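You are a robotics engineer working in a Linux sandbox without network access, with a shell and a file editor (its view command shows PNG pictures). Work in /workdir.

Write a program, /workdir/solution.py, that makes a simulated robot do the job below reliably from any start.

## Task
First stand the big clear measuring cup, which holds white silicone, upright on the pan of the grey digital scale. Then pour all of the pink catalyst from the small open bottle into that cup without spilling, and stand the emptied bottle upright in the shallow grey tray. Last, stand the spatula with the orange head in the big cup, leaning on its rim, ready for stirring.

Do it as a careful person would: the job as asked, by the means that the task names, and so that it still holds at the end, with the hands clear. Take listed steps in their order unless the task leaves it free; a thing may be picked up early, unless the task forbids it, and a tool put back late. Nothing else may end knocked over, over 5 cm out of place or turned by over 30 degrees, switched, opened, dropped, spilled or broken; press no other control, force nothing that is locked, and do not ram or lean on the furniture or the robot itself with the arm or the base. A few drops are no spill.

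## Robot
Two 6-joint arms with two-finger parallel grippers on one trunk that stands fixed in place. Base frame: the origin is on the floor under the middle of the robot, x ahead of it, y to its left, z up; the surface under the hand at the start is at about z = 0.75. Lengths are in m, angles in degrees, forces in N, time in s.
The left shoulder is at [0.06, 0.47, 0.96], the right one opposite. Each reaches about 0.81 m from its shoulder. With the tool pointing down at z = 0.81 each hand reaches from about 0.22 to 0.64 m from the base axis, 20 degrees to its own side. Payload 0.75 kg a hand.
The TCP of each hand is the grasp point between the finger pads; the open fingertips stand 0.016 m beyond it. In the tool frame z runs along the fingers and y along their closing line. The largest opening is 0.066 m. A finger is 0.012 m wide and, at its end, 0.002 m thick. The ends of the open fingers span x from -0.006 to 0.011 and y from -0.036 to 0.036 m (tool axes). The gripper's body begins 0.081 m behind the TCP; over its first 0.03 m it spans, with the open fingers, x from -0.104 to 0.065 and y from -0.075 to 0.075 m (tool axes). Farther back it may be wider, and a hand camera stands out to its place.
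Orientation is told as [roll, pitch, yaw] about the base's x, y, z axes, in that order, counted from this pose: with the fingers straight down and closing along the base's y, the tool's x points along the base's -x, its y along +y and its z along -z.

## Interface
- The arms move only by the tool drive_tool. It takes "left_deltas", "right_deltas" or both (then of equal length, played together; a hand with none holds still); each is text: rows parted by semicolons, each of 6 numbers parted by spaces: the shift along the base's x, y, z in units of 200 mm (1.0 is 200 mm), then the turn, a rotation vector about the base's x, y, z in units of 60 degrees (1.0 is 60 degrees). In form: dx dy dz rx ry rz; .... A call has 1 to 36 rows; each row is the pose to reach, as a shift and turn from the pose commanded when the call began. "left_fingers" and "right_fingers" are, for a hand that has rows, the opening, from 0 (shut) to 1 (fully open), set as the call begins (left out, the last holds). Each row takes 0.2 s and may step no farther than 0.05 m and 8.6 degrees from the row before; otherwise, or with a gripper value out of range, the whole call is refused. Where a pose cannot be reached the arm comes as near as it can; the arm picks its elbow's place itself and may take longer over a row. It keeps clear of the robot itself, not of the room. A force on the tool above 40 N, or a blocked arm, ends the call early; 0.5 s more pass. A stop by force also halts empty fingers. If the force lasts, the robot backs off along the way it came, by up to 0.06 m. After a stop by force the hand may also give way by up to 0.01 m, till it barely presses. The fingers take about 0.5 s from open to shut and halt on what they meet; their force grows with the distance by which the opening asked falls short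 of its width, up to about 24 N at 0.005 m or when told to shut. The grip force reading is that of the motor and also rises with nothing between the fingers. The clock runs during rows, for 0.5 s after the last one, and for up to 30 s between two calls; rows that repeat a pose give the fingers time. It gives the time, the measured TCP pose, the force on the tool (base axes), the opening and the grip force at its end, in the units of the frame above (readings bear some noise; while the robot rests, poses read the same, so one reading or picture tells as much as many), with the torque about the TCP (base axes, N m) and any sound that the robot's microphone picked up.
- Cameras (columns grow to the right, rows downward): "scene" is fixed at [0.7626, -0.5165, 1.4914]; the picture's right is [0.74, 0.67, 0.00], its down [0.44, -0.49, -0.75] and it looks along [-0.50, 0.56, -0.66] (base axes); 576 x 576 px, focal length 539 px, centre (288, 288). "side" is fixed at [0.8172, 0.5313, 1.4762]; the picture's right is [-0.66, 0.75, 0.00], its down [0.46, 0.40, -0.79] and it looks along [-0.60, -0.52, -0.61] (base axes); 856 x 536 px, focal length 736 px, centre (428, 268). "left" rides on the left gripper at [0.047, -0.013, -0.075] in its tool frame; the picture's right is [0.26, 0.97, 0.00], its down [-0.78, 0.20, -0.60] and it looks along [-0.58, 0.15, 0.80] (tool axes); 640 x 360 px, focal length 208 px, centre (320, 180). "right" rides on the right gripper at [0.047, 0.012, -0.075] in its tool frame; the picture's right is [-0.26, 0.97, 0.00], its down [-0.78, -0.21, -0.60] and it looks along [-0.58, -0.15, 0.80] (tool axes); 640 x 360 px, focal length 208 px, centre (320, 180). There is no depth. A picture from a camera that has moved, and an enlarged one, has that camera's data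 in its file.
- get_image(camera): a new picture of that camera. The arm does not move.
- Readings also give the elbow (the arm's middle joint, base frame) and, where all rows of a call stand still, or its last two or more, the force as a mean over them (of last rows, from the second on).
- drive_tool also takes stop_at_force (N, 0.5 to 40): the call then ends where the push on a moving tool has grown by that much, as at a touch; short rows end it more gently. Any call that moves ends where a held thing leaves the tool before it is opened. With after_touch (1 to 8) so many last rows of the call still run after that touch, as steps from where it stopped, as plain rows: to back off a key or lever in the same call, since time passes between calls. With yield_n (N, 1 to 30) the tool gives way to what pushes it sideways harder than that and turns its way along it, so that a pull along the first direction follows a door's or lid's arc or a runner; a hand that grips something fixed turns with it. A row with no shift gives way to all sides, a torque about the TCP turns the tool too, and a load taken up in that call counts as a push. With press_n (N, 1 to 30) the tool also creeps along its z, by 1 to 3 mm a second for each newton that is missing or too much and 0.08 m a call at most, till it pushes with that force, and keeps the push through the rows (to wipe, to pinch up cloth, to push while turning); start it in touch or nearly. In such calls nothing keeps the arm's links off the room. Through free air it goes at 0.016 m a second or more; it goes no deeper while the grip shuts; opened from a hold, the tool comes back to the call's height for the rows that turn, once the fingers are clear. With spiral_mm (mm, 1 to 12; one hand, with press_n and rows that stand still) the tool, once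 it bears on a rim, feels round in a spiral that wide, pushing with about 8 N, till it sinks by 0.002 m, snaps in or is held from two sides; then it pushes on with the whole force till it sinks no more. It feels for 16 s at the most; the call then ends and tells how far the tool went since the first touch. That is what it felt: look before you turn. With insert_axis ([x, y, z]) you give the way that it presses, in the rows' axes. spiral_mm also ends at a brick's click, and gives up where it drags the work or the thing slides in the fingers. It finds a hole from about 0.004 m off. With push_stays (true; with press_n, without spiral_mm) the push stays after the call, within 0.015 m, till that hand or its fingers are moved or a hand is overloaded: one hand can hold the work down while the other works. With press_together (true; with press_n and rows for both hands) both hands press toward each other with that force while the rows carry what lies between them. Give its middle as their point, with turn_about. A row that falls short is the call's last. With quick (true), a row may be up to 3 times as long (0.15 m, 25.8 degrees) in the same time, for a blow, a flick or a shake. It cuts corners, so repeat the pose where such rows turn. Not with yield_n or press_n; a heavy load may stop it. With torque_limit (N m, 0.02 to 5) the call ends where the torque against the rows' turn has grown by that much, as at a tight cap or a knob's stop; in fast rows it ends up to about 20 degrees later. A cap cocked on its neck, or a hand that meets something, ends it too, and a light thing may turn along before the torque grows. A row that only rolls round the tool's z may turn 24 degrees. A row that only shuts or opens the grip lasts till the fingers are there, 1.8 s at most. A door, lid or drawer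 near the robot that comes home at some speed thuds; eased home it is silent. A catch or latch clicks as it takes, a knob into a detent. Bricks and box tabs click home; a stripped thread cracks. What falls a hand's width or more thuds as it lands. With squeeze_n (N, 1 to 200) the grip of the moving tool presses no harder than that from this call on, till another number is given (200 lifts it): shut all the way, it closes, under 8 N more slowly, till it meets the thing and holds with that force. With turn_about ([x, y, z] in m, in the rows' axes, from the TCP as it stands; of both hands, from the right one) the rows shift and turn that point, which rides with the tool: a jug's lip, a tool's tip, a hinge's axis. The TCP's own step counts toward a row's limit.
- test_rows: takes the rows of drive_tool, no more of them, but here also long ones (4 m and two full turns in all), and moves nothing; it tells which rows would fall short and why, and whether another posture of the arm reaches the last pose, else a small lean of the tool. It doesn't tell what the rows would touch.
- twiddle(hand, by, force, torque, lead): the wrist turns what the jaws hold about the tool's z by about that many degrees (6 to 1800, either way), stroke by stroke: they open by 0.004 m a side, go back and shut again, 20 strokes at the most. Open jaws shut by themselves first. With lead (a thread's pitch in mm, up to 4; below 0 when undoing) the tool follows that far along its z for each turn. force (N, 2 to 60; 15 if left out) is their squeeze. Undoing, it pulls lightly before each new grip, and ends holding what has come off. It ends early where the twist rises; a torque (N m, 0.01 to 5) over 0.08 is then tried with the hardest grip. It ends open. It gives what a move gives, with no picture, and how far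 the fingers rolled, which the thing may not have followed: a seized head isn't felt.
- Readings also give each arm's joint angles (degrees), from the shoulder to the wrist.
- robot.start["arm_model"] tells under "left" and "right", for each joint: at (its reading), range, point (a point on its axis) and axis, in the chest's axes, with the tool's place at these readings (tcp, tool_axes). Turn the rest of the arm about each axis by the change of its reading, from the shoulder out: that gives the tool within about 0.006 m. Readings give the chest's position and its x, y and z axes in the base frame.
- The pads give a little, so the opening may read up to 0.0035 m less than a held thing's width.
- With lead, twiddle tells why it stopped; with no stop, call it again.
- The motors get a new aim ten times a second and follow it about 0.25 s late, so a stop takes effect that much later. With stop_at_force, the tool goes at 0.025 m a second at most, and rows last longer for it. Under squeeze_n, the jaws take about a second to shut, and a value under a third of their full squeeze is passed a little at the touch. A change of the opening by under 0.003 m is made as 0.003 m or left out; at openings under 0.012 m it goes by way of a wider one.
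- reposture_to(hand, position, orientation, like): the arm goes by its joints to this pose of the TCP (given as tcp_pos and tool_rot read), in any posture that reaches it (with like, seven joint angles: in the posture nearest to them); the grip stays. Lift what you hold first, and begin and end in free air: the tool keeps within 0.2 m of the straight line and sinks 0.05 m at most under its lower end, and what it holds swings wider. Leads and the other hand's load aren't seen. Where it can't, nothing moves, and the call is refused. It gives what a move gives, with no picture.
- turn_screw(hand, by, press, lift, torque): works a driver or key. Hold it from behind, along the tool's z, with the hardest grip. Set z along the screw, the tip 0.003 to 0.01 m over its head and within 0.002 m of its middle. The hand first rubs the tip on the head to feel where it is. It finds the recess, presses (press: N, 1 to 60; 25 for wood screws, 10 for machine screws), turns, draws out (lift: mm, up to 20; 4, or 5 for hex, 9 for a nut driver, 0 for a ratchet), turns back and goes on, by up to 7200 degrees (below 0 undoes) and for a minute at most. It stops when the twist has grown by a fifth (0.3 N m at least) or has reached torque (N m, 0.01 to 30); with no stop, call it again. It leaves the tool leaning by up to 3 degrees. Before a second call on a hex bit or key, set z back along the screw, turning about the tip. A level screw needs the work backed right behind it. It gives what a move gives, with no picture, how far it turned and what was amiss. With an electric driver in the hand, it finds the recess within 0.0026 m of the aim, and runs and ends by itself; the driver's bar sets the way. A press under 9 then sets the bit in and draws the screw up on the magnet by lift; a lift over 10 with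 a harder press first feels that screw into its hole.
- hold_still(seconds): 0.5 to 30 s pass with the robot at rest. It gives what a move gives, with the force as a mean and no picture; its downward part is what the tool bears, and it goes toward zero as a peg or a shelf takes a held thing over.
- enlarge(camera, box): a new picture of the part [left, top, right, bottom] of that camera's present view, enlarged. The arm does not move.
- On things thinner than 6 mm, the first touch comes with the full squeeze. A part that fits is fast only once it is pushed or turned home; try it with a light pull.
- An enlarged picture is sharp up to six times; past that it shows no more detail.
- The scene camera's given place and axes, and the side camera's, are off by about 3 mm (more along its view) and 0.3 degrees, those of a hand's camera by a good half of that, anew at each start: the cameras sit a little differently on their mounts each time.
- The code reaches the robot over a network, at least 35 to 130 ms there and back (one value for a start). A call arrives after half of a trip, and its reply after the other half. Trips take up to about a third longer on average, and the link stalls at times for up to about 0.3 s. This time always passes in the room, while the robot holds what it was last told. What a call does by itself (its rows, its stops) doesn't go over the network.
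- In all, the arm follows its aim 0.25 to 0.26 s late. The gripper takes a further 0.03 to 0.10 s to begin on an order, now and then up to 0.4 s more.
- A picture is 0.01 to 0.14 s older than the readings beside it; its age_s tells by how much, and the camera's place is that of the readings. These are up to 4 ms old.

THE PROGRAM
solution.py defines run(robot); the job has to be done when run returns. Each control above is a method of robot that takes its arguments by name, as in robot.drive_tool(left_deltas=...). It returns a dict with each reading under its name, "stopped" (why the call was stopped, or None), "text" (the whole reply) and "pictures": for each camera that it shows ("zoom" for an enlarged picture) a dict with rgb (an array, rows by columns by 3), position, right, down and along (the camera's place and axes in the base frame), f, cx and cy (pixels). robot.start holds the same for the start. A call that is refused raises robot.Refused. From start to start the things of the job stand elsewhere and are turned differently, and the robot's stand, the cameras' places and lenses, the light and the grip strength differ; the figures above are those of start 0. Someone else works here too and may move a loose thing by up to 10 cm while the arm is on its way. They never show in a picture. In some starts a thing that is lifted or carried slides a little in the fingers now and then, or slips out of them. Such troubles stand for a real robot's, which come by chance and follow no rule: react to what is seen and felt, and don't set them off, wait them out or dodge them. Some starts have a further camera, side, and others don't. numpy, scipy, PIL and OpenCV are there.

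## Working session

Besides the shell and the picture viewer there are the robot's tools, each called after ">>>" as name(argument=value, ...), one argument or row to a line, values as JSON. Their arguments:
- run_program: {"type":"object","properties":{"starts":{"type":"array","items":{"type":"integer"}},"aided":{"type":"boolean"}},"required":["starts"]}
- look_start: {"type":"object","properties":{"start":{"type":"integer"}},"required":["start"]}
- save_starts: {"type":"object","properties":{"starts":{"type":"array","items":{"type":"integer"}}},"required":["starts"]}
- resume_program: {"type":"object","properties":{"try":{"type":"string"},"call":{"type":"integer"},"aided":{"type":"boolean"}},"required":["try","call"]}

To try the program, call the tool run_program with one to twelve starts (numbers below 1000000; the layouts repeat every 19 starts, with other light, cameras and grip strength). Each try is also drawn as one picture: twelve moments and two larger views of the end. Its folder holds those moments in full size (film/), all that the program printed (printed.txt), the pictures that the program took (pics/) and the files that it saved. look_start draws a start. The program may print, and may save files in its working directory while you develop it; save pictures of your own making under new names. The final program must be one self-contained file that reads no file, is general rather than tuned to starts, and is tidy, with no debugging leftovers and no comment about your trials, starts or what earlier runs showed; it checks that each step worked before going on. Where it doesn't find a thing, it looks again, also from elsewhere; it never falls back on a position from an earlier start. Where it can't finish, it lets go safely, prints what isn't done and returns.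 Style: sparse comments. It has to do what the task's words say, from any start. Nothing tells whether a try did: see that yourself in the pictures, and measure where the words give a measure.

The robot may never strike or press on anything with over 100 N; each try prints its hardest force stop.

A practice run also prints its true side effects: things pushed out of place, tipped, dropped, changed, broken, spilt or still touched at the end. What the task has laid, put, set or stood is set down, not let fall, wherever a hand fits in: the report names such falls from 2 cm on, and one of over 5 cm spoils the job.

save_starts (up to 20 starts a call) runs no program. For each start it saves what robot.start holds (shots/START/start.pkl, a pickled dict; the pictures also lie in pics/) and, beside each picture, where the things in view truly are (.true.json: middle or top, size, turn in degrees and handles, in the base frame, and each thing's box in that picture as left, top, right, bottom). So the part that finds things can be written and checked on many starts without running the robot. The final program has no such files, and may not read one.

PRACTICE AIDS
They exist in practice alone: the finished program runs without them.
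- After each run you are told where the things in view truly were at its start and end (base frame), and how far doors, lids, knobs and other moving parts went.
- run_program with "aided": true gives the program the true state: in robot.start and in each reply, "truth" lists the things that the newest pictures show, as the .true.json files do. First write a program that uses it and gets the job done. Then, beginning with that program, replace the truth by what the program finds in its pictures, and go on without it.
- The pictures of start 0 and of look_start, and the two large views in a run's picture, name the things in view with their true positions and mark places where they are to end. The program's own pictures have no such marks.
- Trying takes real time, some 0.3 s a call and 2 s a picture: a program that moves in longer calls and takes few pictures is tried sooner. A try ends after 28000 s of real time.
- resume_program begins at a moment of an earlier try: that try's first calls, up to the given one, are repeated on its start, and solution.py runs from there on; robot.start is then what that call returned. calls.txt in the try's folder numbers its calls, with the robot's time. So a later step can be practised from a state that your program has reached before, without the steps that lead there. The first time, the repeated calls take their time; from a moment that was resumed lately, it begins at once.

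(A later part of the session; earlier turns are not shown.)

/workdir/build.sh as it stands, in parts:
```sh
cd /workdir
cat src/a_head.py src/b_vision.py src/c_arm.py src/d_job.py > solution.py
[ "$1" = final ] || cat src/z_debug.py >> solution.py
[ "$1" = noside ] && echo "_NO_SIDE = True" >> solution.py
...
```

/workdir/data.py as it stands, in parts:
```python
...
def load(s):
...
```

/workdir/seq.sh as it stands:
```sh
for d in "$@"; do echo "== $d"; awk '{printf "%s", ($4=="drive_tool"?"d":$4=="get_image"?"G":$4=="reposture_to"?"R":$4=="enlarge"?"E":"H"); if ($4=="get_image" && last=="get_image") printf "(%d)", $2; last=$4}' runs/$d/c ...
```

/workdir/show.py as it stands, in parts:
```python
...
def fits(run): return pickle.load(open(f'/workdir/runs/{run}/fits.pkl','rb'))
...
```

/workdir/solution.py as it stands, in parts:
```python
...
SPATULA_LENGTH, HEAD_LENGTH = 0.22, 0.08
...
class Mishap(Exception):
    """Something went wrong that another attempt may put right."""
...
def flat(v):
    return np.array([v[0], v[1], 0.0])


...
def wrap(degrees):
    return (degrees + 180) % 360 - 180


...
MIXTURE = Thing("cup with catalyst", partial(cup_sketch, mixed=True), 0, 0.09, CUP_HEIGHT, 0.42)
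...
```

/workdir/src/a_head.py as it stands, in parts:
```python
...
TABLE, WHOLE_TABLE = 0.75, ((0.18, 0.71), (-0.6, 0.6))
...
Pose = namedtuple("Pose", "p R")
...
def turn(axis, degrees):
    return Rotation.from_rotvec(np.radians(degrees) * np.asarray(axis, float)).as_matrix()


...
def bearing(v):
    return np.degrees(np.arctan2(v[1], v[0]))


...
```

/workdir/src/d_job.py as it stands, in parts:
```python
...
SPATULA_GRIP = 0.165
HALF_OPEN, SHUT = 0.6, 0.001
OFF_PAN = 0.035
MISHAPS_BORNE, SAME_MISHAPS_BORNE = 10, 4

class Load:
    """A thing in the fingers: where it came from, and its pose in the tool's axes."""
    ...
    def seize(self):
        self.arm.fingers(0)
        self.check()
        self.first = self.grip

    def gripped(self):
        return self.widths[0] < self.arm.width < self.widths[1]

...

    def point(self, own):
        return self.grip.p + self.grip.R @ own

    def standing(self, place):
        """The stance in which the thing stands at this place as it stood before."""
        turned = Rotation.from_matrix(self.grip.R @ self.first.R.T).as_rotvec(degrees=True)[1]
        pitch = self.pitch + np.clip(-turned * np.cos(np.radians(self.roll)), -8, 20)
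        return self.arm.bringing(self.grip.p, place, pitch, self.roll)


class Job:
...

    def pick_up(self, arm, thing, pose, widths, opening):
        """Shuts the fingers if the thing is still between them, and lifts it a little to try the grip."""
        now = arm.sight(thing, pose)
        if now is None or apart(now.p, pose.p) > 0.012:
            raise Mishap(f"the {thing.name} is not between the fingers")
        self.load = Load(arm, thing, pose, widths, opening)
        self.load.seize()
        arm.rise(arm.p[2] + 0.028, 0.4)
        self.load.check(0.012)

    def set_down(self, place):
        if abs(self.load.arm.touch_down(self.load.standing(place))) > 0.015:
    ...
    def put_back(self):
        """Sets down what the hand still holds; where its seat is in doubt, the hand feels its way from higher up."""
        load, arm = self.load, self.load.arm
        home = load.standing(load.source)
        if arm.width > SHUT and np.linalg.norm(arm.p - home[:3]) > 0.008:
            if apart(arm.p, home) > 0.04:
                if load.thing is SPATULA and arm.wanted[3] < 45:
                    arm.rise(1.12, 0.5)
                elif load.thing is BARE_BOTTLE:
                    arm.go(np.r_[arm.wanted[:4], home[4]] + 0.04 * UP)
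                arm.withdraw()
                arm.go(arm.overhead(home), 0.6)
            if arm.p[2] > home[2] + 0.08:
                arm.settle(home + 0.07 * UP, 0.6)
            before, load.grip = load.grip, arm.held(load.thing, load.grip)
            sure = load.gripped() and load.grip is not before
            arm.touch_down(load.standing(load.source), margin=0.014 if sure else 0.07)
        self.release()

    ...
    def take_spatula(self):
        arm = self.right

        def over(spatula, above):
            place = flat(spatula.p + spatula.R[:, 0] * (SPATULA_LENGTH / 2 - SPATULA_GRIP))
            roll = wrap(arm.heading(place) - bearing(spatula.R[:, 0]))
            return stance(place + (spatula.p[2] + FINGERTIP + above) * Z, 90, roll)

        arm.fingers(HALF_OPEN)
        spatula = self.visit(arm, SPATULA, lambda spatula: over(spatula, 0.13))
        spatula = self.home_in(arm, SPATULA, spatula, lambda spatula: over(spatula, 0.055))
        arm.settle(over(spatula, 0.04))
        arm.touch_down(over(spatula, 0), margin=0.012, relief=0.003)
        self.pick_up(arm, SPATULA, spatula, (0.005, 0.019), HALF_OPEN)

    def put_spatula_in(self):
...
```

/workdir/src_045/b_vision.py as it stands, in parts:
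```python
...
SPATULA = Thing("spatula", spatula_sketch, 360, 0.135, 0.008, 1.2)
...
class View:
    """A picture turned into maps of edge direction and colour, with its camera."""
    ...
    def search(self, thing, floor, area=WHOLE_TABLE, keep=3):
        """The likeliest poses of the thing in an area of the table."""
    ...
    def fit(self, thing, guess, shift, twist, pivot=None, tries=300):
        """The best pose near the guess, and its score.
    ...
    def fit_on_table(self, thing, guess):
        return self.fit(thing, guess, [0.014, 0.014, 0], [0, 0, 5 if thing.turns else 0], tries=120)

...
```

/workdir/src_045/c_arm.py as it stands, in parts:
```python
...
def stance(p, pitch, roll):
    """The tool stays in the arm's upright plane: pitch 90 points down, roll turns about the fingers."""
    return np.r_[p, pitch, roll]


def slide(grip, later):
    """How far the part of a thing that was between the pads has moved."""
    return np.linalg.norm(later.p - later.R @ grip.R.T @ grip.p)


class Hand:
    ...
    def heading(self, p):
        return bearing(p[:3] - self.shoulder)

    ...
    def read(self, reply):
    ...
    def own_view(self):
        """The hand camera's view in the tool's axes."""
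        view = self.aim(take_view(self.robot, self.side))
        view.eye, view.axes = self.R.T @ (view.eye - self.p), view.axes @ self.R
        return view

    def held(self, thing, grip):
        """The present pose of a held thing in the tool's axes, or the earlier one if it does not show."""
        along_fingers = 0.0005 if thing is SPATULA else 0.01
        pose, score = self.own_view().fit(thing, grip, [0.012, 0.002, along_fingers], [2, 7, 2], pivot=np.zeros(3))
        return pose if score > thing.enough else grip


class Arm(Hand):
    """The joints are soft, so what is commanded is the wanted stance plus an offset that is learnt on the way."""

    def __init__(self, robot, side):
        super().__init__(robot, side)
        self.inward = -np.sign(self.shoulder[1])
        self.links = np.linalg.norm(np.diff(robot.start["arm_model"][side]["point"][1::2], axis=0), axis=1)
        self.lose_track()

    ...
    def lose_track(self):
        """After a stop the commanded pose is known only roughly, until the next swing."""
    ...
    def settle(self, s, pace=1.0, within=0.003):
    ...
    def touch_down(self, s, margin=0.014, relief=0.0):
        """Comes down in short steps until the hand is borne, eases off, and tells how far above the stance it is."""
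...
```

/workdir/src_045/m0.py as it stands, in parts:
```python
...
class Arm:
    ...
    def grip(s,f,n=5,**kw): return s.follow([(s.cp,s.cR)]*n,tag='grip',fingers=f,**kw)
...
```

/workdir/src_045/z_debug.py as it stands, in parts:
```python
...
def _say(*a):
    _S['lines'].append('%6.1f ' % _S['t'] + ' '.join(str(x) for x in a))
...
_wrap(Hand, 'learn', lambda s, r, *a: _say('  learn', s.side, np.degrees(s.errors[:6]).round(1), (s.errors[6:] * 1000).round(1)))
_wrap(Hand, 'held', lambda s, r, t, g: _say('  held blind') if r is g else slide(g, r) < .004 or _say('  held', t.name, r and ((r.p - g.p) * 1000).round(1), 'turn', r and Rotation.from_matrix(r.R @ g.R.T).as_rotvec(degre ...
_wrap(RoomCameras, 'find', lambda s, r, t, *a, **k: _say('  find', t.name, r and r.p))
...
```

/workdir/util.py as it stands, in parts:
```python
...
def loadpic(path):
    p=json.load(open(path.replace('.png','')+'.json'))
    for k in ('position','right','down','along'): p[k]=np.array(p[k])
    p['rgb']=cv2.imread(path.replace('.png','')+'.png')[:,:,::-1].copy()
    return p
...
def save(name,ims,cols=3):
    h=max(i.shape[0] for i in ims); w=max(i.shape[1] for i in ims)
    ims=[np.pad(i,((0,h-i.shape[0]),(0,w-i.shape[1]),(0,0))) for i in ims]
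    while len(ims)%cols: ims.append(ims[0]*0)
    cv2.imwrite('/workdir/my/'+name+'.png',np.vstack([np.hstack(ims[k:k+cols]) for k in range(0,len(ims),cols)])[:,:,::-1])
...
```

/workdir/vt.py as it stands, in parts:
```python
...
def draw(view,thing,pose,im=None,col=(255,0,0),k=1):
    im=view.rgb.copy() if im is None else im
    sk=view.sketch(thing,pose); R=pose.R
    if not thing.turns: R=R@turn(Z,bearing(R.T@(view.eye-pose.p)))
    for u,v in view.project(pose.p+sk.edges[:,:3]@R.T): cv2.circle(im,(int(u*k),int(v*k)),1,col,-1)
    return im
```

View /workdir/my/z.png

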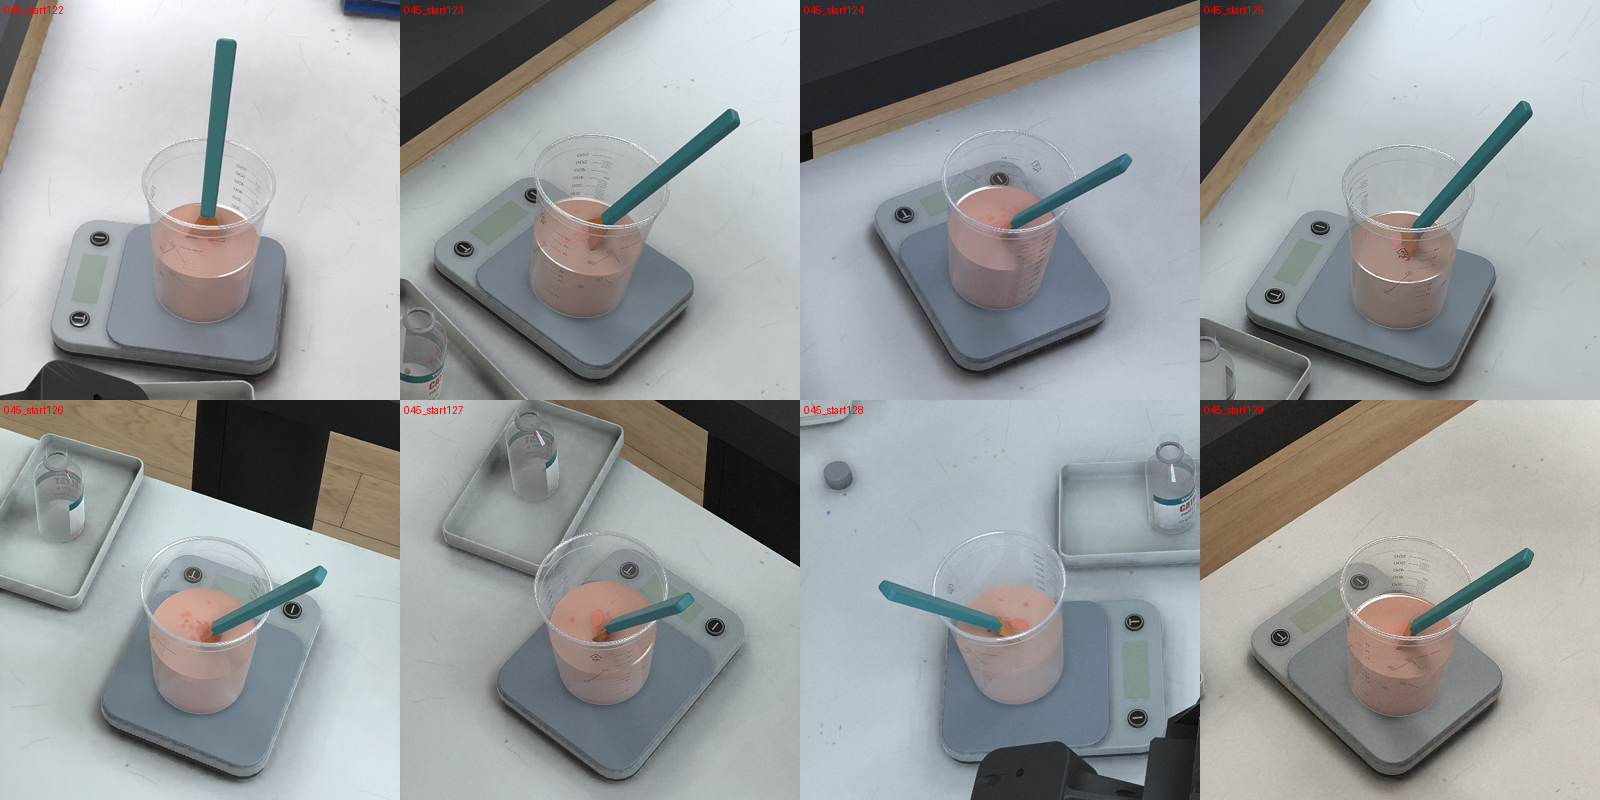

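View /workdir/runs/045_start129/film.png

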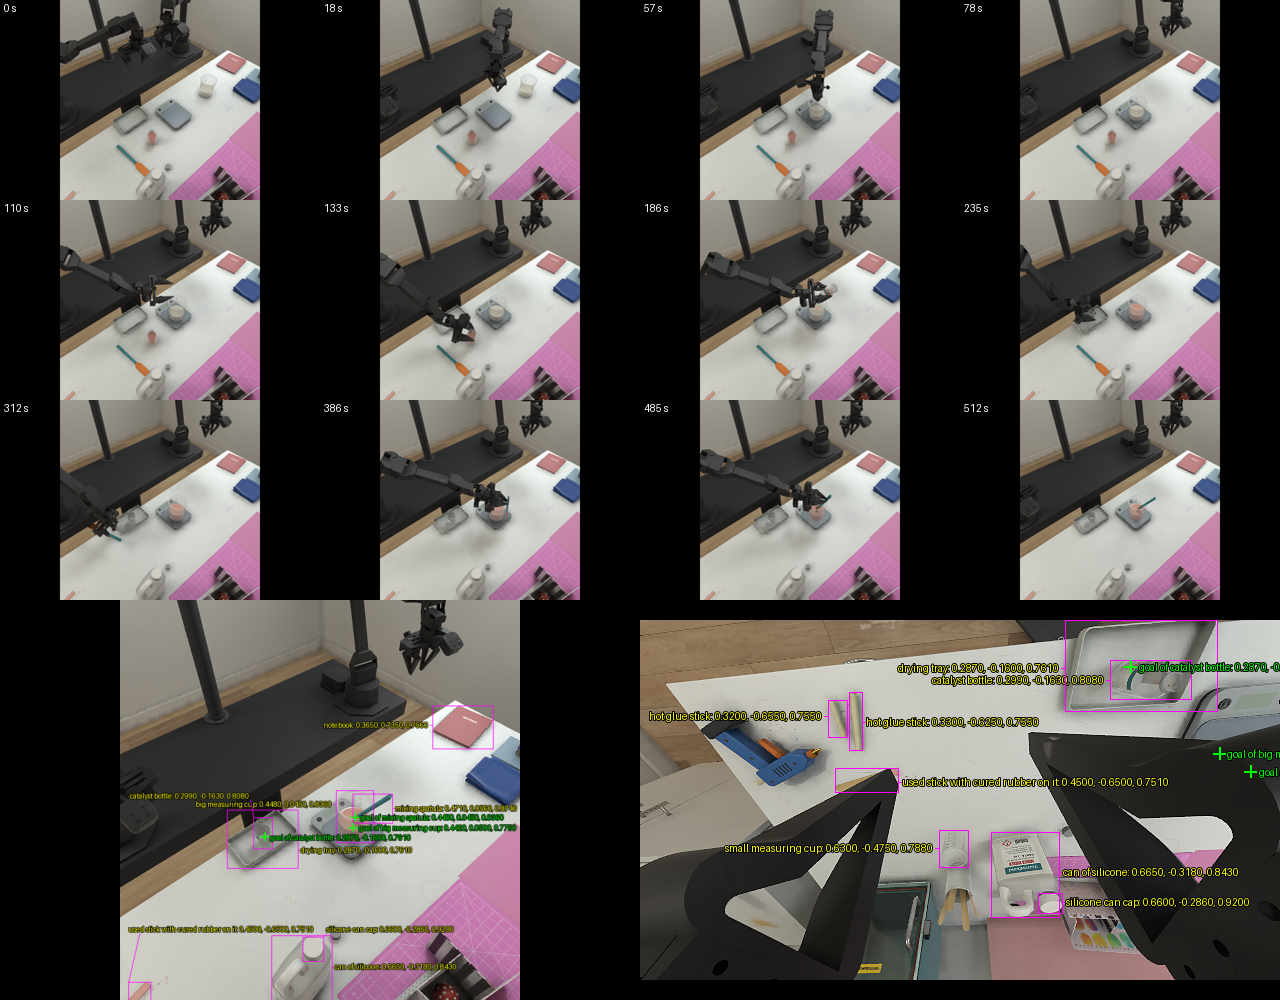

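```bash
cd /workdir && ls runs/045_start129/pics | grep png | tail -48 | tr '\n' ' '; ls runs/045_start129/film; awk '$2>=255 && $2<=410' runs/045_start129/calls.txt | awk '{printf "%s@%s:%s ", $1,$2,$4}' | sed 's/drive_tool/d/g; s/get_image/G/g; s/reposture_to/R/g; s/enlarge/E/g'
```

```text
161_right.png 166_zoom.png 167_right.png 174_zoom.png 175_right.png 193_right.png 200_zoom.png 202_scene.png 203_side.png 204_zoom.png 205_zoom.png 208_right.png 211_right.png 225_right.png 227_right.png 231_right.png 238_scene.png 239_side.png 240_zoom.png 241_zoom.png 244_right.png 246_right.png 260_right.png 262_right.png 264_right.png 269_zoom.png 273_right.png 281_zoom.png 282_right.png 324_zoom.png 325_zoom.png 326_zoom.png 329_scene.png 330_side.png 331_zoom.png 332_zoom.png 335_right.png 337_right.png 351_right.png 353_right.png 356_right.png 361_zoom.png 366_right.png 370_zoom.png 371_right.png 401_zoom.png 402_zoom.png 404_zoom.png 00_0s.png
01_18s.png
02_57s.png
03_78s.png
04_110s.png
05_133s.png
06_186s.png
07_235s.png
08_312s.png
09_386s.png
10_485s.png
11_512s.png
172@255.2:d 173@255.3:G 174@255.6:G 175@259.4:E 176@260.1:E 177@262.2:R 178@264.4:d 179@264.5:G 180@266.5:d 181@267.6:d 182@267.7:G 183@269.1:d 184@270.3:d 185@271.3:d 186@272.3:d 187@273.3:d 188@274.3:d 189@275.4:d 190@276.4:d 191@277.4:d 192@278.4:d 193@279.4:d 194@280.4:d 195@280.6:G 196@282.4:d 197@282.6:G 198@284.4:d 199@285.8:d 200@285.9:G 201@288.1:d 202@290.6:d 203@292.2:d 204@293.4:d 205@294.8:R 206@296.3:d 207@296.4:G 208@296.6:G 209@300.7:E 210@301.4:E 211@305.1:R 212@307.4:d 213@307.5:G 214@309.4:d 215@309.6:G 216@310.9:d 217@312.0:d 218@313.2:d 219@314.2:d 220@315.3:d 221@316.3:d 222@317.3:d 223@318.3:d 224@319.3:d 225@320.4:d 226@321.4:d 227@322.4:d 228@322.5:G 229@324.5:d 230@324.6:G 231@326.4:d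 232@326.5:G 233@328.8:d 234@331.0:d 235@332.9:d 236@333.0:E 237@340.1:d 238@341.1:R 239@342.5:d 240@342.6:G 241@346.0:d 242@347.0:R 243@348.7:d 244@349.9:d 245@351.3:d 246@352.4:d 247@352.5:E 248@353.1:G 249@354.4:d 250@355.4:R 251@356.2:d 252@357.2:d 253@358.3:d 254@359.3:d 255@360.9:d 256@361.9:R 257@363.3:d 258@364.5:d 259@366.3:d 260@367.4:d 261@368.4:d 262@369.4:d 263@370.4:d 264@371.4:d 265@372.4:d 266@373.4:d 267@374.5:d 268@375.5:d 269@376.5:d 270@377.6:d 271@378.6:d 272@379.6:d 273@380.8:d 274@381.8:d 275@382.8:d 276@383.9:d 277@385.0:d 278@386.0:d 279@387.0:d 280@388.1:d 281@389.1:d 282@390.1:d 283@392.7:d 284@395.4:hold_still 285@398.0:d 286@401.6:d 287@404.6:R 288@404.7:E 289@405.4:E 290@406.1:E 291@408.3:d 292@408.5:G 293@408.7:G 
```

```bash
cd /workdir && python - <<'EOF'
from PIL import Image, ImageDraw
d='runs/045_start129/pics/'
fs=['231_right','240_zoom','264_right','273_right','281_zoom','282_right','325_zoom','331_zoom','371_right']
W=Image.new('RGB',(1920,1200))
for k,f in enumerate(fs):
    i=Image.open(d+f+'.png').convert('RGB'); i.thumbnail((640,400)); ImageDraw.Draw(i).text((4,4),f,fill=(255,0,0)); W.paste(i,(640*(k%3),400*(k//3)))
W.save('my/z.png')
i=Image.open('runs/045_start129/film/09_386s.png'); print(i.size); w,h=i.size
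i.crop((int(.35*w),int(.35*h),int(.8*w),int(.75*h))).resize((900,800),Image.LANCZOS).save('my/z2.png')
EOF
```

```text
(640, 400)
```

View /workdir/my/z.png

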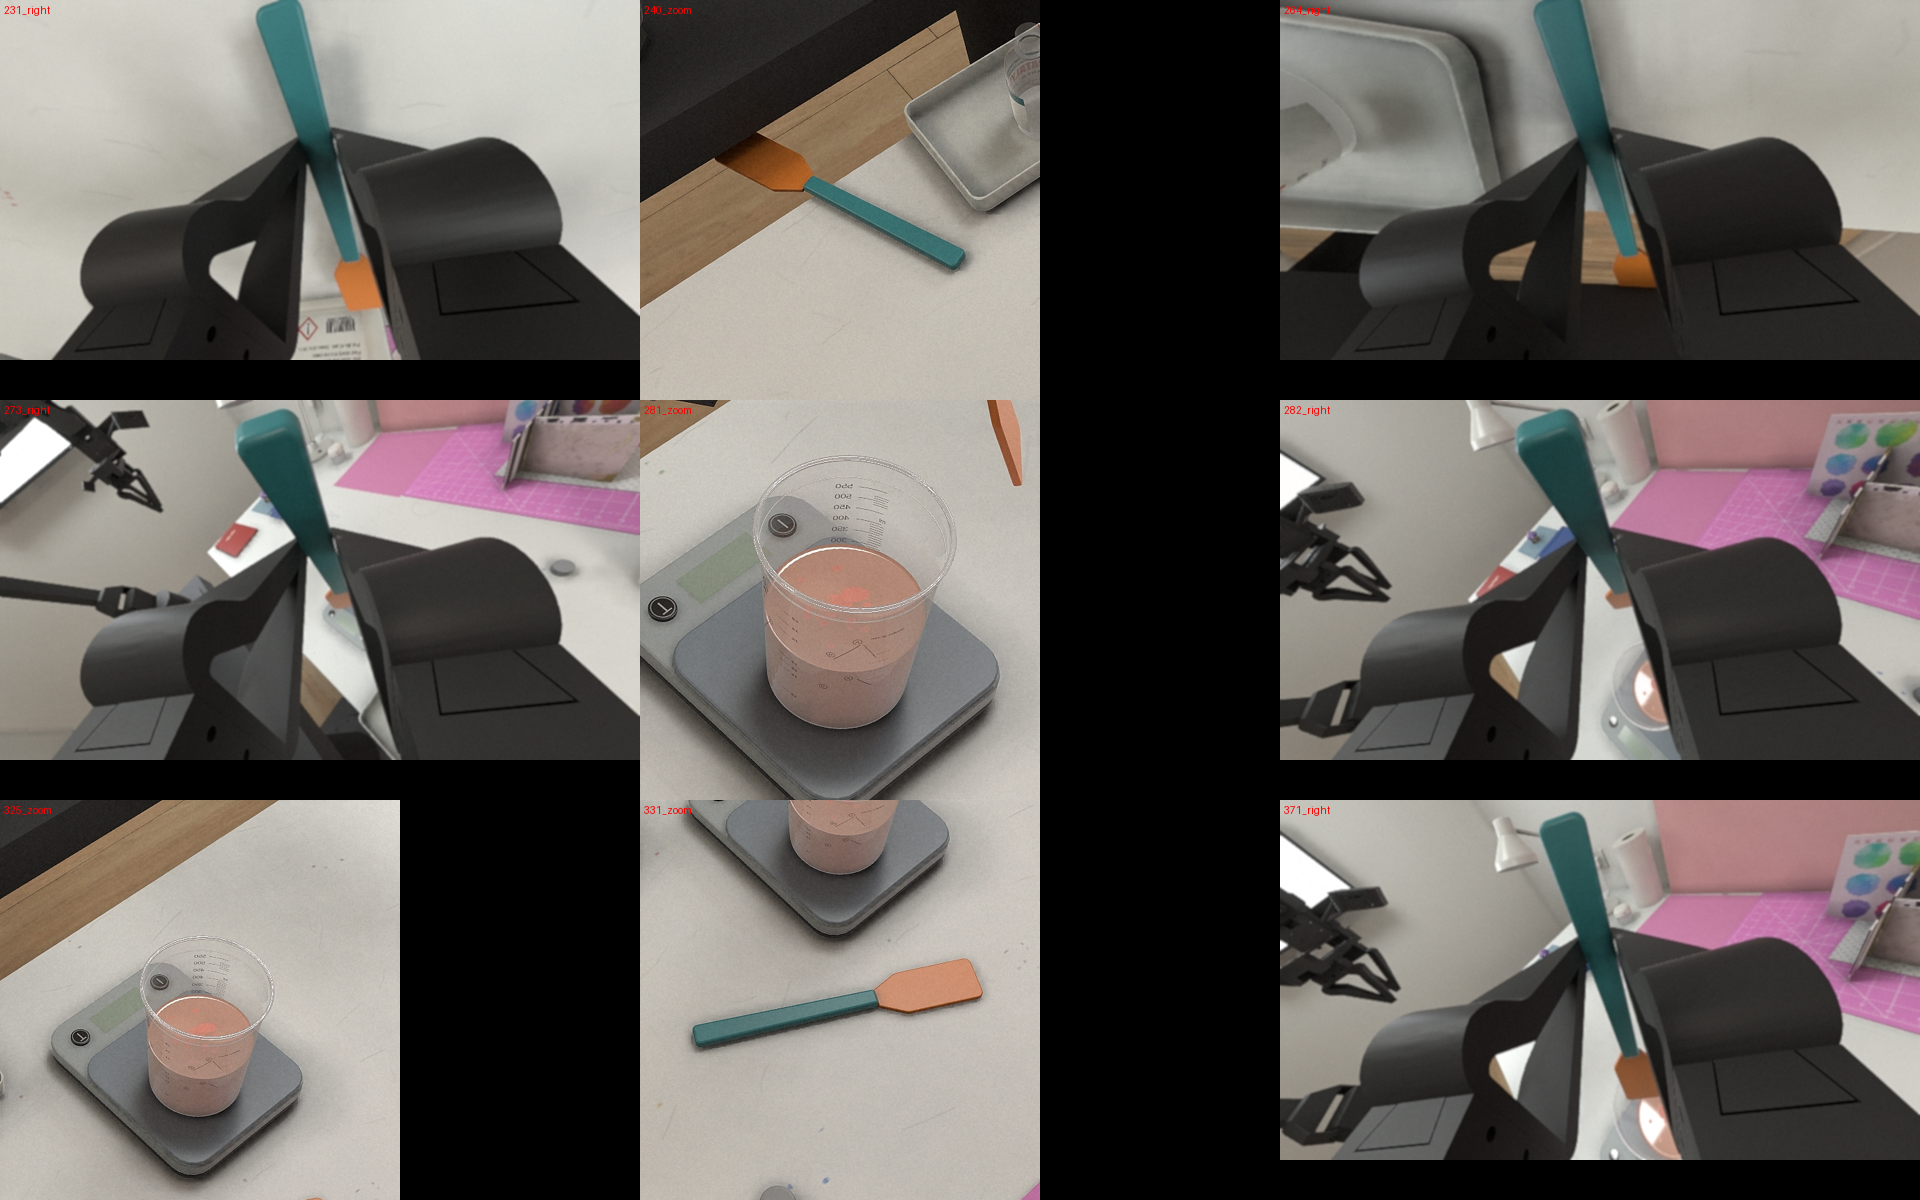

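View /workdir/my/z2.png

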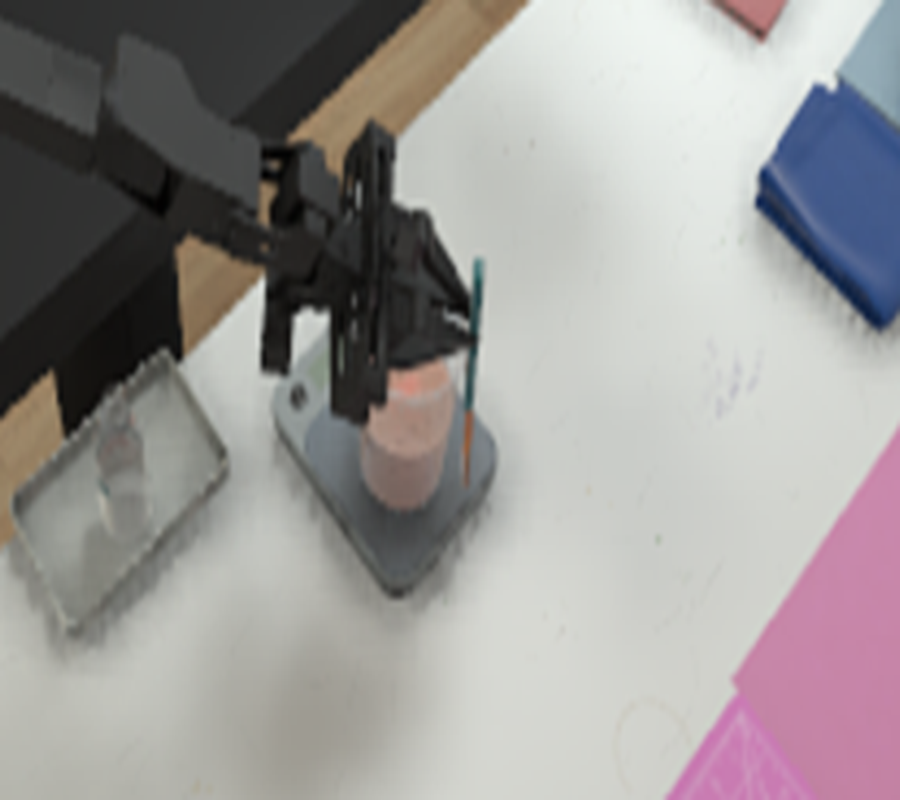

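```bash
cd /workdir && cat vt.py util.py | head -70; python - <<'EOF'
import glob,re,collections
c=collections.Counter(); sc=collections.defaultdict(list)
for f in sorted(glob.glob('runs/0[34]*/trace.txt')):
    L=open(f).read().split('\n')
    for i,l in enumerate(L):
        if 'held blind' in l: print(f.split('/')[1],L[i-1].strip()[:110])
        m=re.search(r'fit \d+ (right|left) (.*?) (\d\.\d\d) seen \S+ \[(.*?)\]',l)
        if m and abs(float(m[4].split()[2]))<.3: sc[m[2]].append(float(m[3]))
import numpy as np
for k,v in sc.items(): print(k,len(v),np.percentile(v,[0,1,5,50]))
EOF
```

```text
import sys,time
exec(open('/workdir/src/a_head.py').read()); exec(open('/workdir/src/b_vision.py').read())
import util
from data import *
NAMES={'cup':'big measuring cup','bottle':'catalyst bottle','scale':'digital scale','tray':'drying tray','spatula':'mixing spatula'}
def true_pose(thing,th):
    t=th[NAMES[thing.name]]
    R=turn(Z,t['yaw']+(90 if thing is SCALE else 0))
    p=np.array([*t['centre'][:2],t['foot_top_z'][0]])
    if thing is SCALE: p=p+R@[.022,0,0]
    return Pose(p,R)
def draw(view,thing,pose,im=None,col=(255,0,0),k=1):
    im=view.rgb.copy() if im is None else im
    sk=view.sketch(thing,pose); R=pose.R
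    if not thing.turns: R=R@turn(Z,bearing(R.T@(view.eye-pose.p)))
    for u,v in view.project(pose.p+sk.edges[:,:3]@R.T): cv2.circle(im,(int(u*k),int(v*k)),1,col,-1)
    return im
import json,cv2,numpy as np
def loadpic(path):
    p=json.load(open(path.replace('.png','')+'.json'))
    for k in ('position','right','down','along'): p[k]=np.array(p[k])
    p['rgb']=cv2.imread(path.replace('.png','')+'.png')[:,:,::-1].copy()
    return p
def proj(p,X):
    d=np.asarray(X,float)-p['position']
    z=d@p['along']
    return np.stack([p['cx']+p['f']*(d@p['right'])/z,p['cy']+p['f']*(d@p['down'])/z],-1)
def ortho(p,c,z,half,res):
    n=int(2*half/res)
    g=(np.arange(n)-n/2)*res
    X=np.stack(np.broadcast_arrays(c[0]+g[None,:],c[1]-g[:,None],z),-1)
    uv=(proj(p,X)-0.5).astype(np.float32)
    return cv2.remap(p['rgb'],uv[...,0],uv[...,1],cv2.INTER_LINEAR)
def upright(p,c,half,res):
    n=int(2*half/res)
    g=(np.arange(n)-n/2)*res
    v=np.array(c)-p['position']; v[2]=0; v/=np.linalg.norm(v); s=np.array([v[1],-v[0],0])
    X=np.array(c)+g[None,:,None]*s-g[:,None,None]*np.array([0,0,1.])
    uv=(proj(p,X)-0.5).astype(np.float32)
    return cv2.remap(p['rgb'],uv[...,0],uv[...,1],cv2.INTER_LINEAR)
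def grid(im,step):
    im=im.copy(); n=im.shape[0]
    for k in range(-20,21):
        q=int(n/2+k*step)
        if 0<=q<n:
            col=(255,0,0) if k==0 else (0,0,255) if k%5==0 else (0,160,0)
            im[q,::4]=col; im[::4,q]=col
    return im
def save(name,ims,cols=3):
    h=max(i.shape[0] for i in ims); w=max(i.shape[1] for i in ims)
    ims=[np.pad(i,((0,h-i.shape[0]),(0,w-i.shape[1]),(0,0))) for i in ims]
    while len(ims)%cols: ims.append(ims[0]*0)
    cv2.imwrite('/workdir/my/'+name+'.png',np.vstack([np.hstack(ims[k:k+cols]) for k in range(0,len(ims),cols)])[:,:,::-1])
import glob
def runpics(run):
    fs=sorted(f for f in glob.glob(f'/workdir/runs/{run}/pics/*.png') if not f.split('/')[-1].startswith('000'))
    return [None]+fs
042_start107 136.1     fit 45 right empty bottle 0.35 seen 0.80 [ 0.058 -0.     0.032] up [-46.6  -0.1] yaw -123
042_start107 142.7     fit 46 right empty bottle 0.38 seen 0.80 [ 0.056 -0.     0.032] up [-44.5   1.7] yaw -126
043_start107 130.1     fit 3 right empty bottle 0.36 seen 0.79 [ 0.059 -0.     0.028] up [-49.   -0.6] yaw -120
cup 279 [0.5   0.52  0.569 0.68 ]
empty bottle 503 [0.35   0.6902 0.77   1.03  ]
spatula 267 [1.58   1.7232 1.836  2.13  ]
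```

```bash
cd /workdir && cat > t_pivot.py <<'EOF'
from vt import *
import pickle
np.set_printoptions(suppress=True,precision=3,linewidth=200)
F=[f for f in pickle.load(open('runs/042_start110/fits.pkl','rb')) if f[2]=='spatula' and abs(f[4][0][2])<.3]
eye,axes=F[0][9],F[0][10]; grip=Pose(*F[0][4]); print(eye,grip.p)
ims=[]
def piv(g): return np.degrees(np.arcsin(g.R[2,0]))
for n in (227,231,262,264,273,282,371):
    v=View(util.loadpic('runs/045_start129/pics/%d_right'%n)); v.eye,v.axes=eye,axes
    p,s=v.fit(SPATULA,grip,[.012,.002,.0005],[2,7,2],pivot=np.zeros(3))
    out=[(round(s,2),round(piv(p)))]
    best=None
    for a in (-30,-15,0,15,30,45,60):
        c=np.array([0,0,0.016]); T=turn(Y,a); g=Pose(c+T@(grip.p-c),T@grip.R)
        p,s=v.fit(SPATULA,g,[.012,.002,.0005],[2,7,2],pivot=c)
        out.append((a,round(float(s),2),round(piv(p)),(p.p+p.R@[.11,0,0]).round(3).tolist()))
        if best is None or s>best[0]: best=(s,p)
    print(n,out)
    ims.append(draw(v,SPATULA,best[1]))
util.save('z',ims)
EOF
python t_pivot.py
```

```text
[ 0.048  0.012 -0.077] [-0.056 -0.002  0.018]
227 [(np.float32(2.11), 0), (-30, 2.17, -2, [-0.162, -0.0, 0.013]), (-15, 2.17, -2, [-0.162, -0.0, 0.013]), (0, 2.11, 0, [-0.176, -0.003, 0.02]), (15, 2.05, 1, [-0.176, -0.003, 0.02]), (30, 2.11, 1, [-0.176, -0.003, 0.02]), (45, 1.12, 37, [-0.118, -0.011, 0.118]), (60, 0.89, 62, [-0.046, -0.007, 0.163])]
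231 [(np.float32(2.05), -2), (-30, 2.05, -3, [-0.162, -0.0, 0.009]), (-15, 2.05, -2, [-0.169, -0.001, 0.011]), (0, 2.05, -2, [-0.169, -0.001, 0.012]), (15, 2.0, -1, [-0.176, -0.002, 0.016]), (30, 2.04, -1, [-0.177, -0.003, 0.016]), (45, 1.11, 50, [-0.084, -0.01, 0.144]), (60, 1.05, 67, [-0.053, -0.008, 0.169])]
262 [(np.float32(1.98), 4), (-30, 1.95, 2, [-0.169, -0.005, 0.026]), (-15, 1.94, 4, [-0.177, -0.007, 0.03]), (0, 1.95, 4, [-0.177, -0.007, 0.031]), (15, 1.93, 5, [-0.181, -0.008, 0.034]), (30, 1.83, 6, [-0.184, -0.008, 0.036]), (45, 1.09, 36, [-0.119, -0.014, 0.116]), (60, 1.0, 60, [-0.051, -0.011, 0.161])]
264 [(np.float32(1.82), 7), (-30, 1.94, 5, [-0.166, -0.006, 0.034]), (-15, 1.94, 6, [-0.168, -0.006, 0.036]), (0, 1.82, 7, [-0.173, -0.008, 0.04]), (15, 1.85, 9, [-0.18, -0.008, 0.043]), (30, 1.82, 9, [-0.18, -0.008, 0.043]), (45, 1.1, 38, [-0.113, -0.013, 0.121]), (60, 1.03, 57, [-0.061, -0.007, 0.157])]
273 [(np.float32(0.98), 19), (-30, 0.64, -35, [-0.134, -0.003, -0.077]), (-15, 0.66, -16, [-0.155, 0.008, -0.028]), (0, 1.01, 19, [-0.148, 0.002, 0.073]), (15, 1.16, 35, [-0.129, -0.002, 0.112]), (30, 1.18, 35, [-0.129, -0.002, 0.112]), (45, 1.18, 35, [-0.129, -0.002, 0.113]), (60, 1.14, 51, [-0.086, -0.01, 0.146])]
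282 [(np.float32(0.67), -8), (-30, 0.68, -10, [-0.158, 0.003, -0.011]), (-15, 0.66, -9, [-0.168, 0.002, -0.008]), (0, 0.67, -8, [-0.168, 0.002, -0.004]), (15, 1.09, 33, [-0.127, -0.004, 0.11]), (30, 1.11, 35, [-0.129, -0.003, 0.112]), (45, 1.11, 35, [-0.129, -0.004, 0.113]), (60, 0.85, 65, [-0.045, -0.011, 0.167])]
371 [(np.float32(2.12), 1), (-30, 2.12, 1, [-0.166, -0.002, 0.021]), (-15, 2.12, 1, [-0.166, -0.002, 0.021]), (0, 2.12, 1, [-0.166, -0.002, 0.021]), (15, 2.12, 1, [-0.166, -0.002, 0.021]), (30, 2.1, 1, [-0.167, -0.002, 0.022]), (45, 1.02, 45, [-0.098, -0.013, 0.135]), (60, 1.0, 50, [-0.086, -0.014, 0.145])]
```

View /workdir/my/z.png

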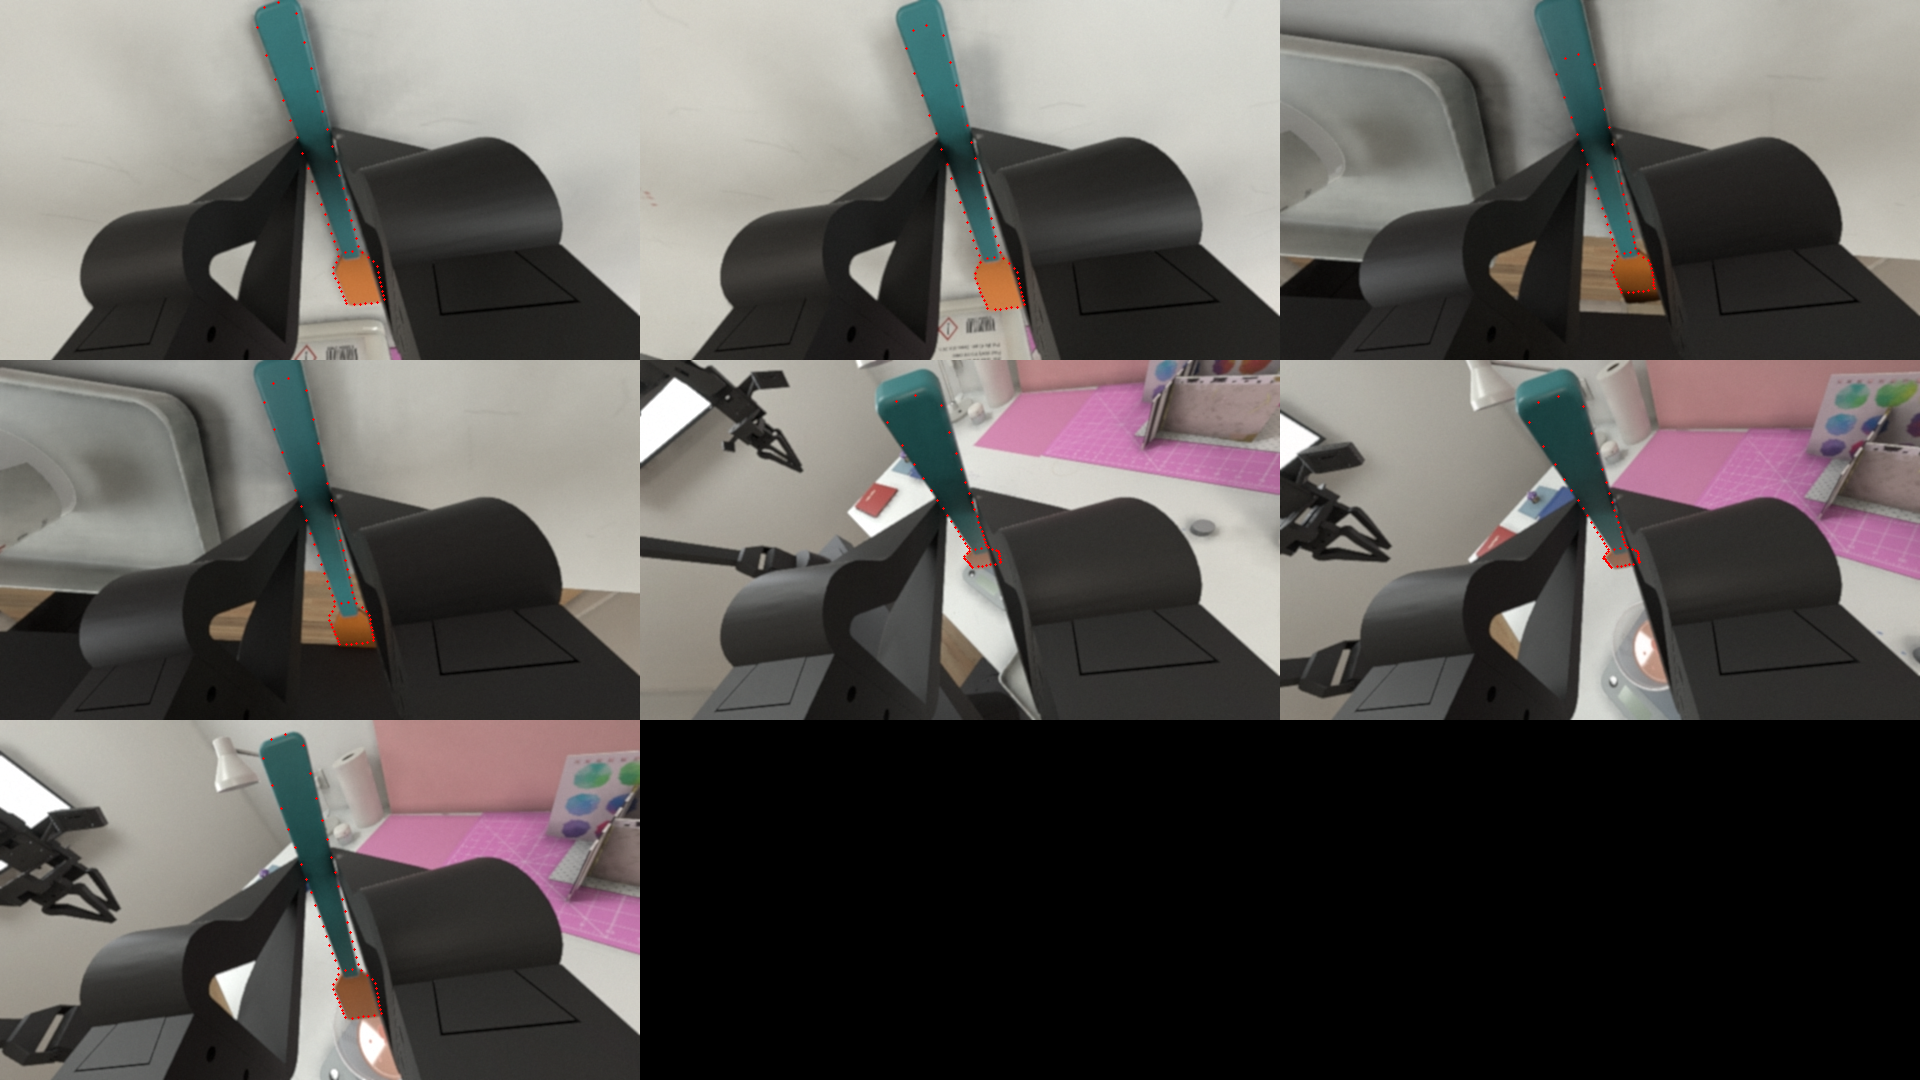

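```bash
cd /workdir && python - <<'EOF'
from vt import *
np.set_printoptions(suppress=True,precision=3)
v=View(util.loadpic('runs/045_start129/pics/240_zoom')); k=v.size[0]/400
def ground(u,w,z):
    d=v.axes.T@np.r_[(np.array([u,w])*k-v.centre)/v.f,1]; return v.eye+d*(z-v.eye[2])/d[2]
print('handle end',ground(322,260,.754),'neck',ground(168,183,.754),'head at deck',ground(95,147,.754),'table edge',ground(0,305,.75),ground(265,135,.75))
for z in (.76,.77,.78,.8): print(z,ground(0,208,z),ground(315,12,z))
best=max((v.fit_on_table(SPATULA,g) for g in v.search(SPATULA,lambda t,x,y:TABLE+0*x)),key=lambda f:f[1]); p=best[0]
print(p.p,bearing(p.R[:,0]),best[1],p.p+p.R[:,0]*.11)
v=View(util.loadpic('runs/045_start129/pics/264_right')); k=1
for z in (.76,.77,.78,.8): print(z,ground(300,283,z),ground(230,280,z))
EOF
```

```text
handle end [ 0.361 -0.287  0.754] neck [ 0.229 -0.339  0.754] head at deck [ 0.163 -0.365  0.754] table edge [ 0.236 -0.478  0.75 ] [ 0.238 -0.26   0.75 ]
0.76 [ 0.17  -0.444  0.76 ] [ 0.169 -0.166  0.76 ]
0.77 [ 0.178 -0.444  0.77 ] [ 0.176 -0.169  0.77 ]
0.78 [ 0.185 -0.443  0.78 ] [ 0.184 -0.172  0.78 ]
0.8 [ 0.201 -0.443  0.8  ] [ 0.2   -0.178  0.8  ]
[ 0.258 -0.328  0.75 ] -158.68229099893804 1.8287632 [ 0.155 -0.368  0.75 ]
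0.76 [ 0.156 -0.302  0.76 ] [ 0.154 -0.238  0.76 ]
0.77 [ 0.176 -0.301  0.77 ] [ 0.174 -0.244  0.77 ]
0.78 [ 0.196 -0.301  0.78 ] [ 0.195 -0.25   0.78 ]
0.8 [ 0.237 -0.299  0.8  ] [ 0.235 -0.262  0.8  ]
```

```bash
cd /workdir && python - <<'EOF'
p='src/c_arm.py'; s=open(p).read()
old=s[s.index("    def held(self"):s.index("class Arm(Hand)")]
new='''    def held(self, thing, grip):
        """The present pose of a held thing in the tool's axes, or None if it does not show near the earlier one."""
        along_fingers = 0.0005 if thing is SPATULA else 0.01
        pose, score = self.own_view().fit(thing, grip, [0.012, 0.002, along_fingers], [2, 7, 2], pivot=np.zeros(3))
        return pose if score > thing.enough else None


'''
s=s.replace(old,new)
open(p,'w').write(s)

p='src/d_job.py'; s=open(p).read()
old=s[s.index("    def gripped(self):"):s.index("    def point(self, own):")]
new='''    def shows(self):
        """Whether the fingers' opening and the hand's camera both show the thing; its pose is brought up to date."""
        seen = self.widths[0] < self.arm.width < self.widths[1] and self.arm.held(self.thing, self.grip)
        self.grip = seen or self.grip
        return bool(seen)

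    def check(self, limit=np.inf):
        """Follows a slide between the pads; one beyond the limit calls for a new grip."""
        if not self.shows():
            raise Mishap(f"the {self.thing.name} does not sit in the grip as it should")
        if slide(self.first, self.grip) > limit:
            raise Mishap(f"the {self.thing.name} has slid in the fingers")

'''
s=s.replace(old,new)
old='''            before, load.grip = load.grip, arm.held(load.thing, load.grip)
            sure = load.gripped() and load.grip is not before
            arm.touch_down(load.standing(load.source), margin=0.014 if sure else 0.07)
'''
new='''            margin = 0.014 if load.shows() else 0.07
            arm.touch_down(load.standing(load.source), margin)
'''
assert old in s; s=s.replace(old,new)
old='''    def pick_up(self, arm, thing, pose, widths, opening):
'''
new='''    def pick_up(self, arm, thing, pose, widths, opening, under_deck=0.0):
'''
assert old in s; s=s.replace(old,new)
old='''        self.load.seize()
'''
new='''        self.load.seize()
        if under_deck > 0:
            self.load.source = pose.p + under_deck * X
            arm.settle(self.load.standing(self.load.source + 0.005 * Z), 0.4, 0.008)
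'''
assert old in s; s=s.replace(old,new)
old='''        self.pick_up(arm, SPATULA, spatula, (0.005, 0.019), HALF_OPEN)
'''
new='''        nearest = spatula.p[0] - abs(spatula.R[0, 0]) * SPATULA_LENGTH / 2
        self.pick_up(arm, SPATULA, spatula, (0.005, 0.019), HALF_OPEN, under_deck=CLEAR_OF_DECK - nearest)
'''
assert old in s; s=s.replace(old,new)
s=s.replace("OFF_PAN = 0.035\n","OFF_PAN, CLEAR_OF_DECK = 0.035, 0.2\n")
open(p,'w').write(s)

p='src/z_debug.py'; s=open(p).read()
s=s.replace("_say('  held blind') if r is g else","_say('  held blind') if r is None else")
open(p,'w').write(s)
EOF
cat > src/e8.py <<'EOF'


_J = Job.__init__
def _start(self, robot):
    robot.start = dict(robot.start)
    robot.start['pictures'] = {k: robot.get_image(camera=k)['pictures'][k] for k in ('scene', 'side')}
    _J(self, robot)
    self.scale = Pose(np.array([.442, .05, .75]), np.eye(3)); self.cup_look = MIXTURE
    self.to_do = self.to_do[-1:]
    arm = self.right
    if 0.005 < arm.width < 0.02:
        p, R = arm.p, arm.R
        sp = Pose(np.array([.258 + .05, -.328, .75]), turn(Z, -158.7))
        place = flat(sp.p + sp.R[:, 0] * (SPATULA_LENGTH / 2 - SPATULA_GRIP))
        arm.wanted = stance(place + .768 * Z, 90, wrap(arm.heading(place) + 158.7)); arm.p = arm.wanted[:3]
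        self.load = Load(arm, SPATULA, sp, (0.005, 0.019), HALF_OPEN)
        arm.p = p; arm.lose_track()
        try: self.load.check()
        except Mishap: pass
Job.__init__ = _start
EOF
sh build.sh; cat src/e8.py >> solution.py
```

```text
1192 solution.py
```

>>> resume_program(
  try="045_start129",
  call=206,
  aided=true,
)

```text
start 129: the program ran to its end; ended at 412 s after 88 calls; force stops 0; side effects: none; picture: runs/046_start129/film.png
truly, at the start (base frame, m): big measuring cup middle [0.432, 0.336, 0.811], turned -102.0 degrees; scale pan top [0.442, 0.05, 0.775], turned -88.0 degrees; catalyst bottle middle [0.471, -0.156, 0.804], turned -107.0 degrees; drying tray middle [0.286, -0.163, 0.761], turned -91.0 degrees; mixing spatula middle [0.481, -0.298, 0.754], turned 8.0 degrees; scale power key middle [0.351, 0.097, 0.772], slid to -0.0 (shut 0.0, open 0.002); scale tare key middle [0.351, 0.003, 0.772], slid to -0.0 (shut 0.0, open 0.002); digital scale middle [0.42, 0.05, 0.762], turned -90.0 degrees
truly, at the end (base frame, m): big measuring cup middle [0.448, 0.045, 0.836], turned -127.0 degrees; scale pan top [0.442, 0.05, 0.775], turned -88.0 degrees; catalyst bottle middle [0.299, -0.163, 0.808], turned -86.0 degrees; drying tray middle [0.287, -0.16, 0.761], turned -91.0 degrees; mixing spatula middle [0.472, 0.054, 0.874], turned -158.0 degrees; hot glue stick middle [0.33, -0.625, 0.755], turned -15.0 degrees; hot glue stick middle [0.32, -0.655, 0.755], turned -2.0 degrees; used stick with cured rubber on it middle [0.45, -0.65, 0.751], turned -78.0 degrees; silicone can cap middle [0.66, -0.286, 0.92], turned -82.0 degrees; small measuring cup middle [0.63, -0.475, 0.788], turned -70.0 degrees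; notebook middle [0.365, 0.735, 0.756], turned 7.0 degrees; can of silicone middle [0.665, -0.318, 0.843], turned -82.0 degrees
truly, parts that move: scale power key slides from 0 (shut) to 2 (open) mm: -0 at the start, -0 to -0 on the way, -0 at the end; scale tare key slides from 0 (shut) to 2 (open) mm: -0 at the start, -0 to -0 on the way, -0 at the end; top pedestal drawer slides from 0 (shut) to 455 (open) mm: 0 at the start, 0 to 0 on the way, 0 at the end
t 411.2 real 295 pics 24 done 1 []
```

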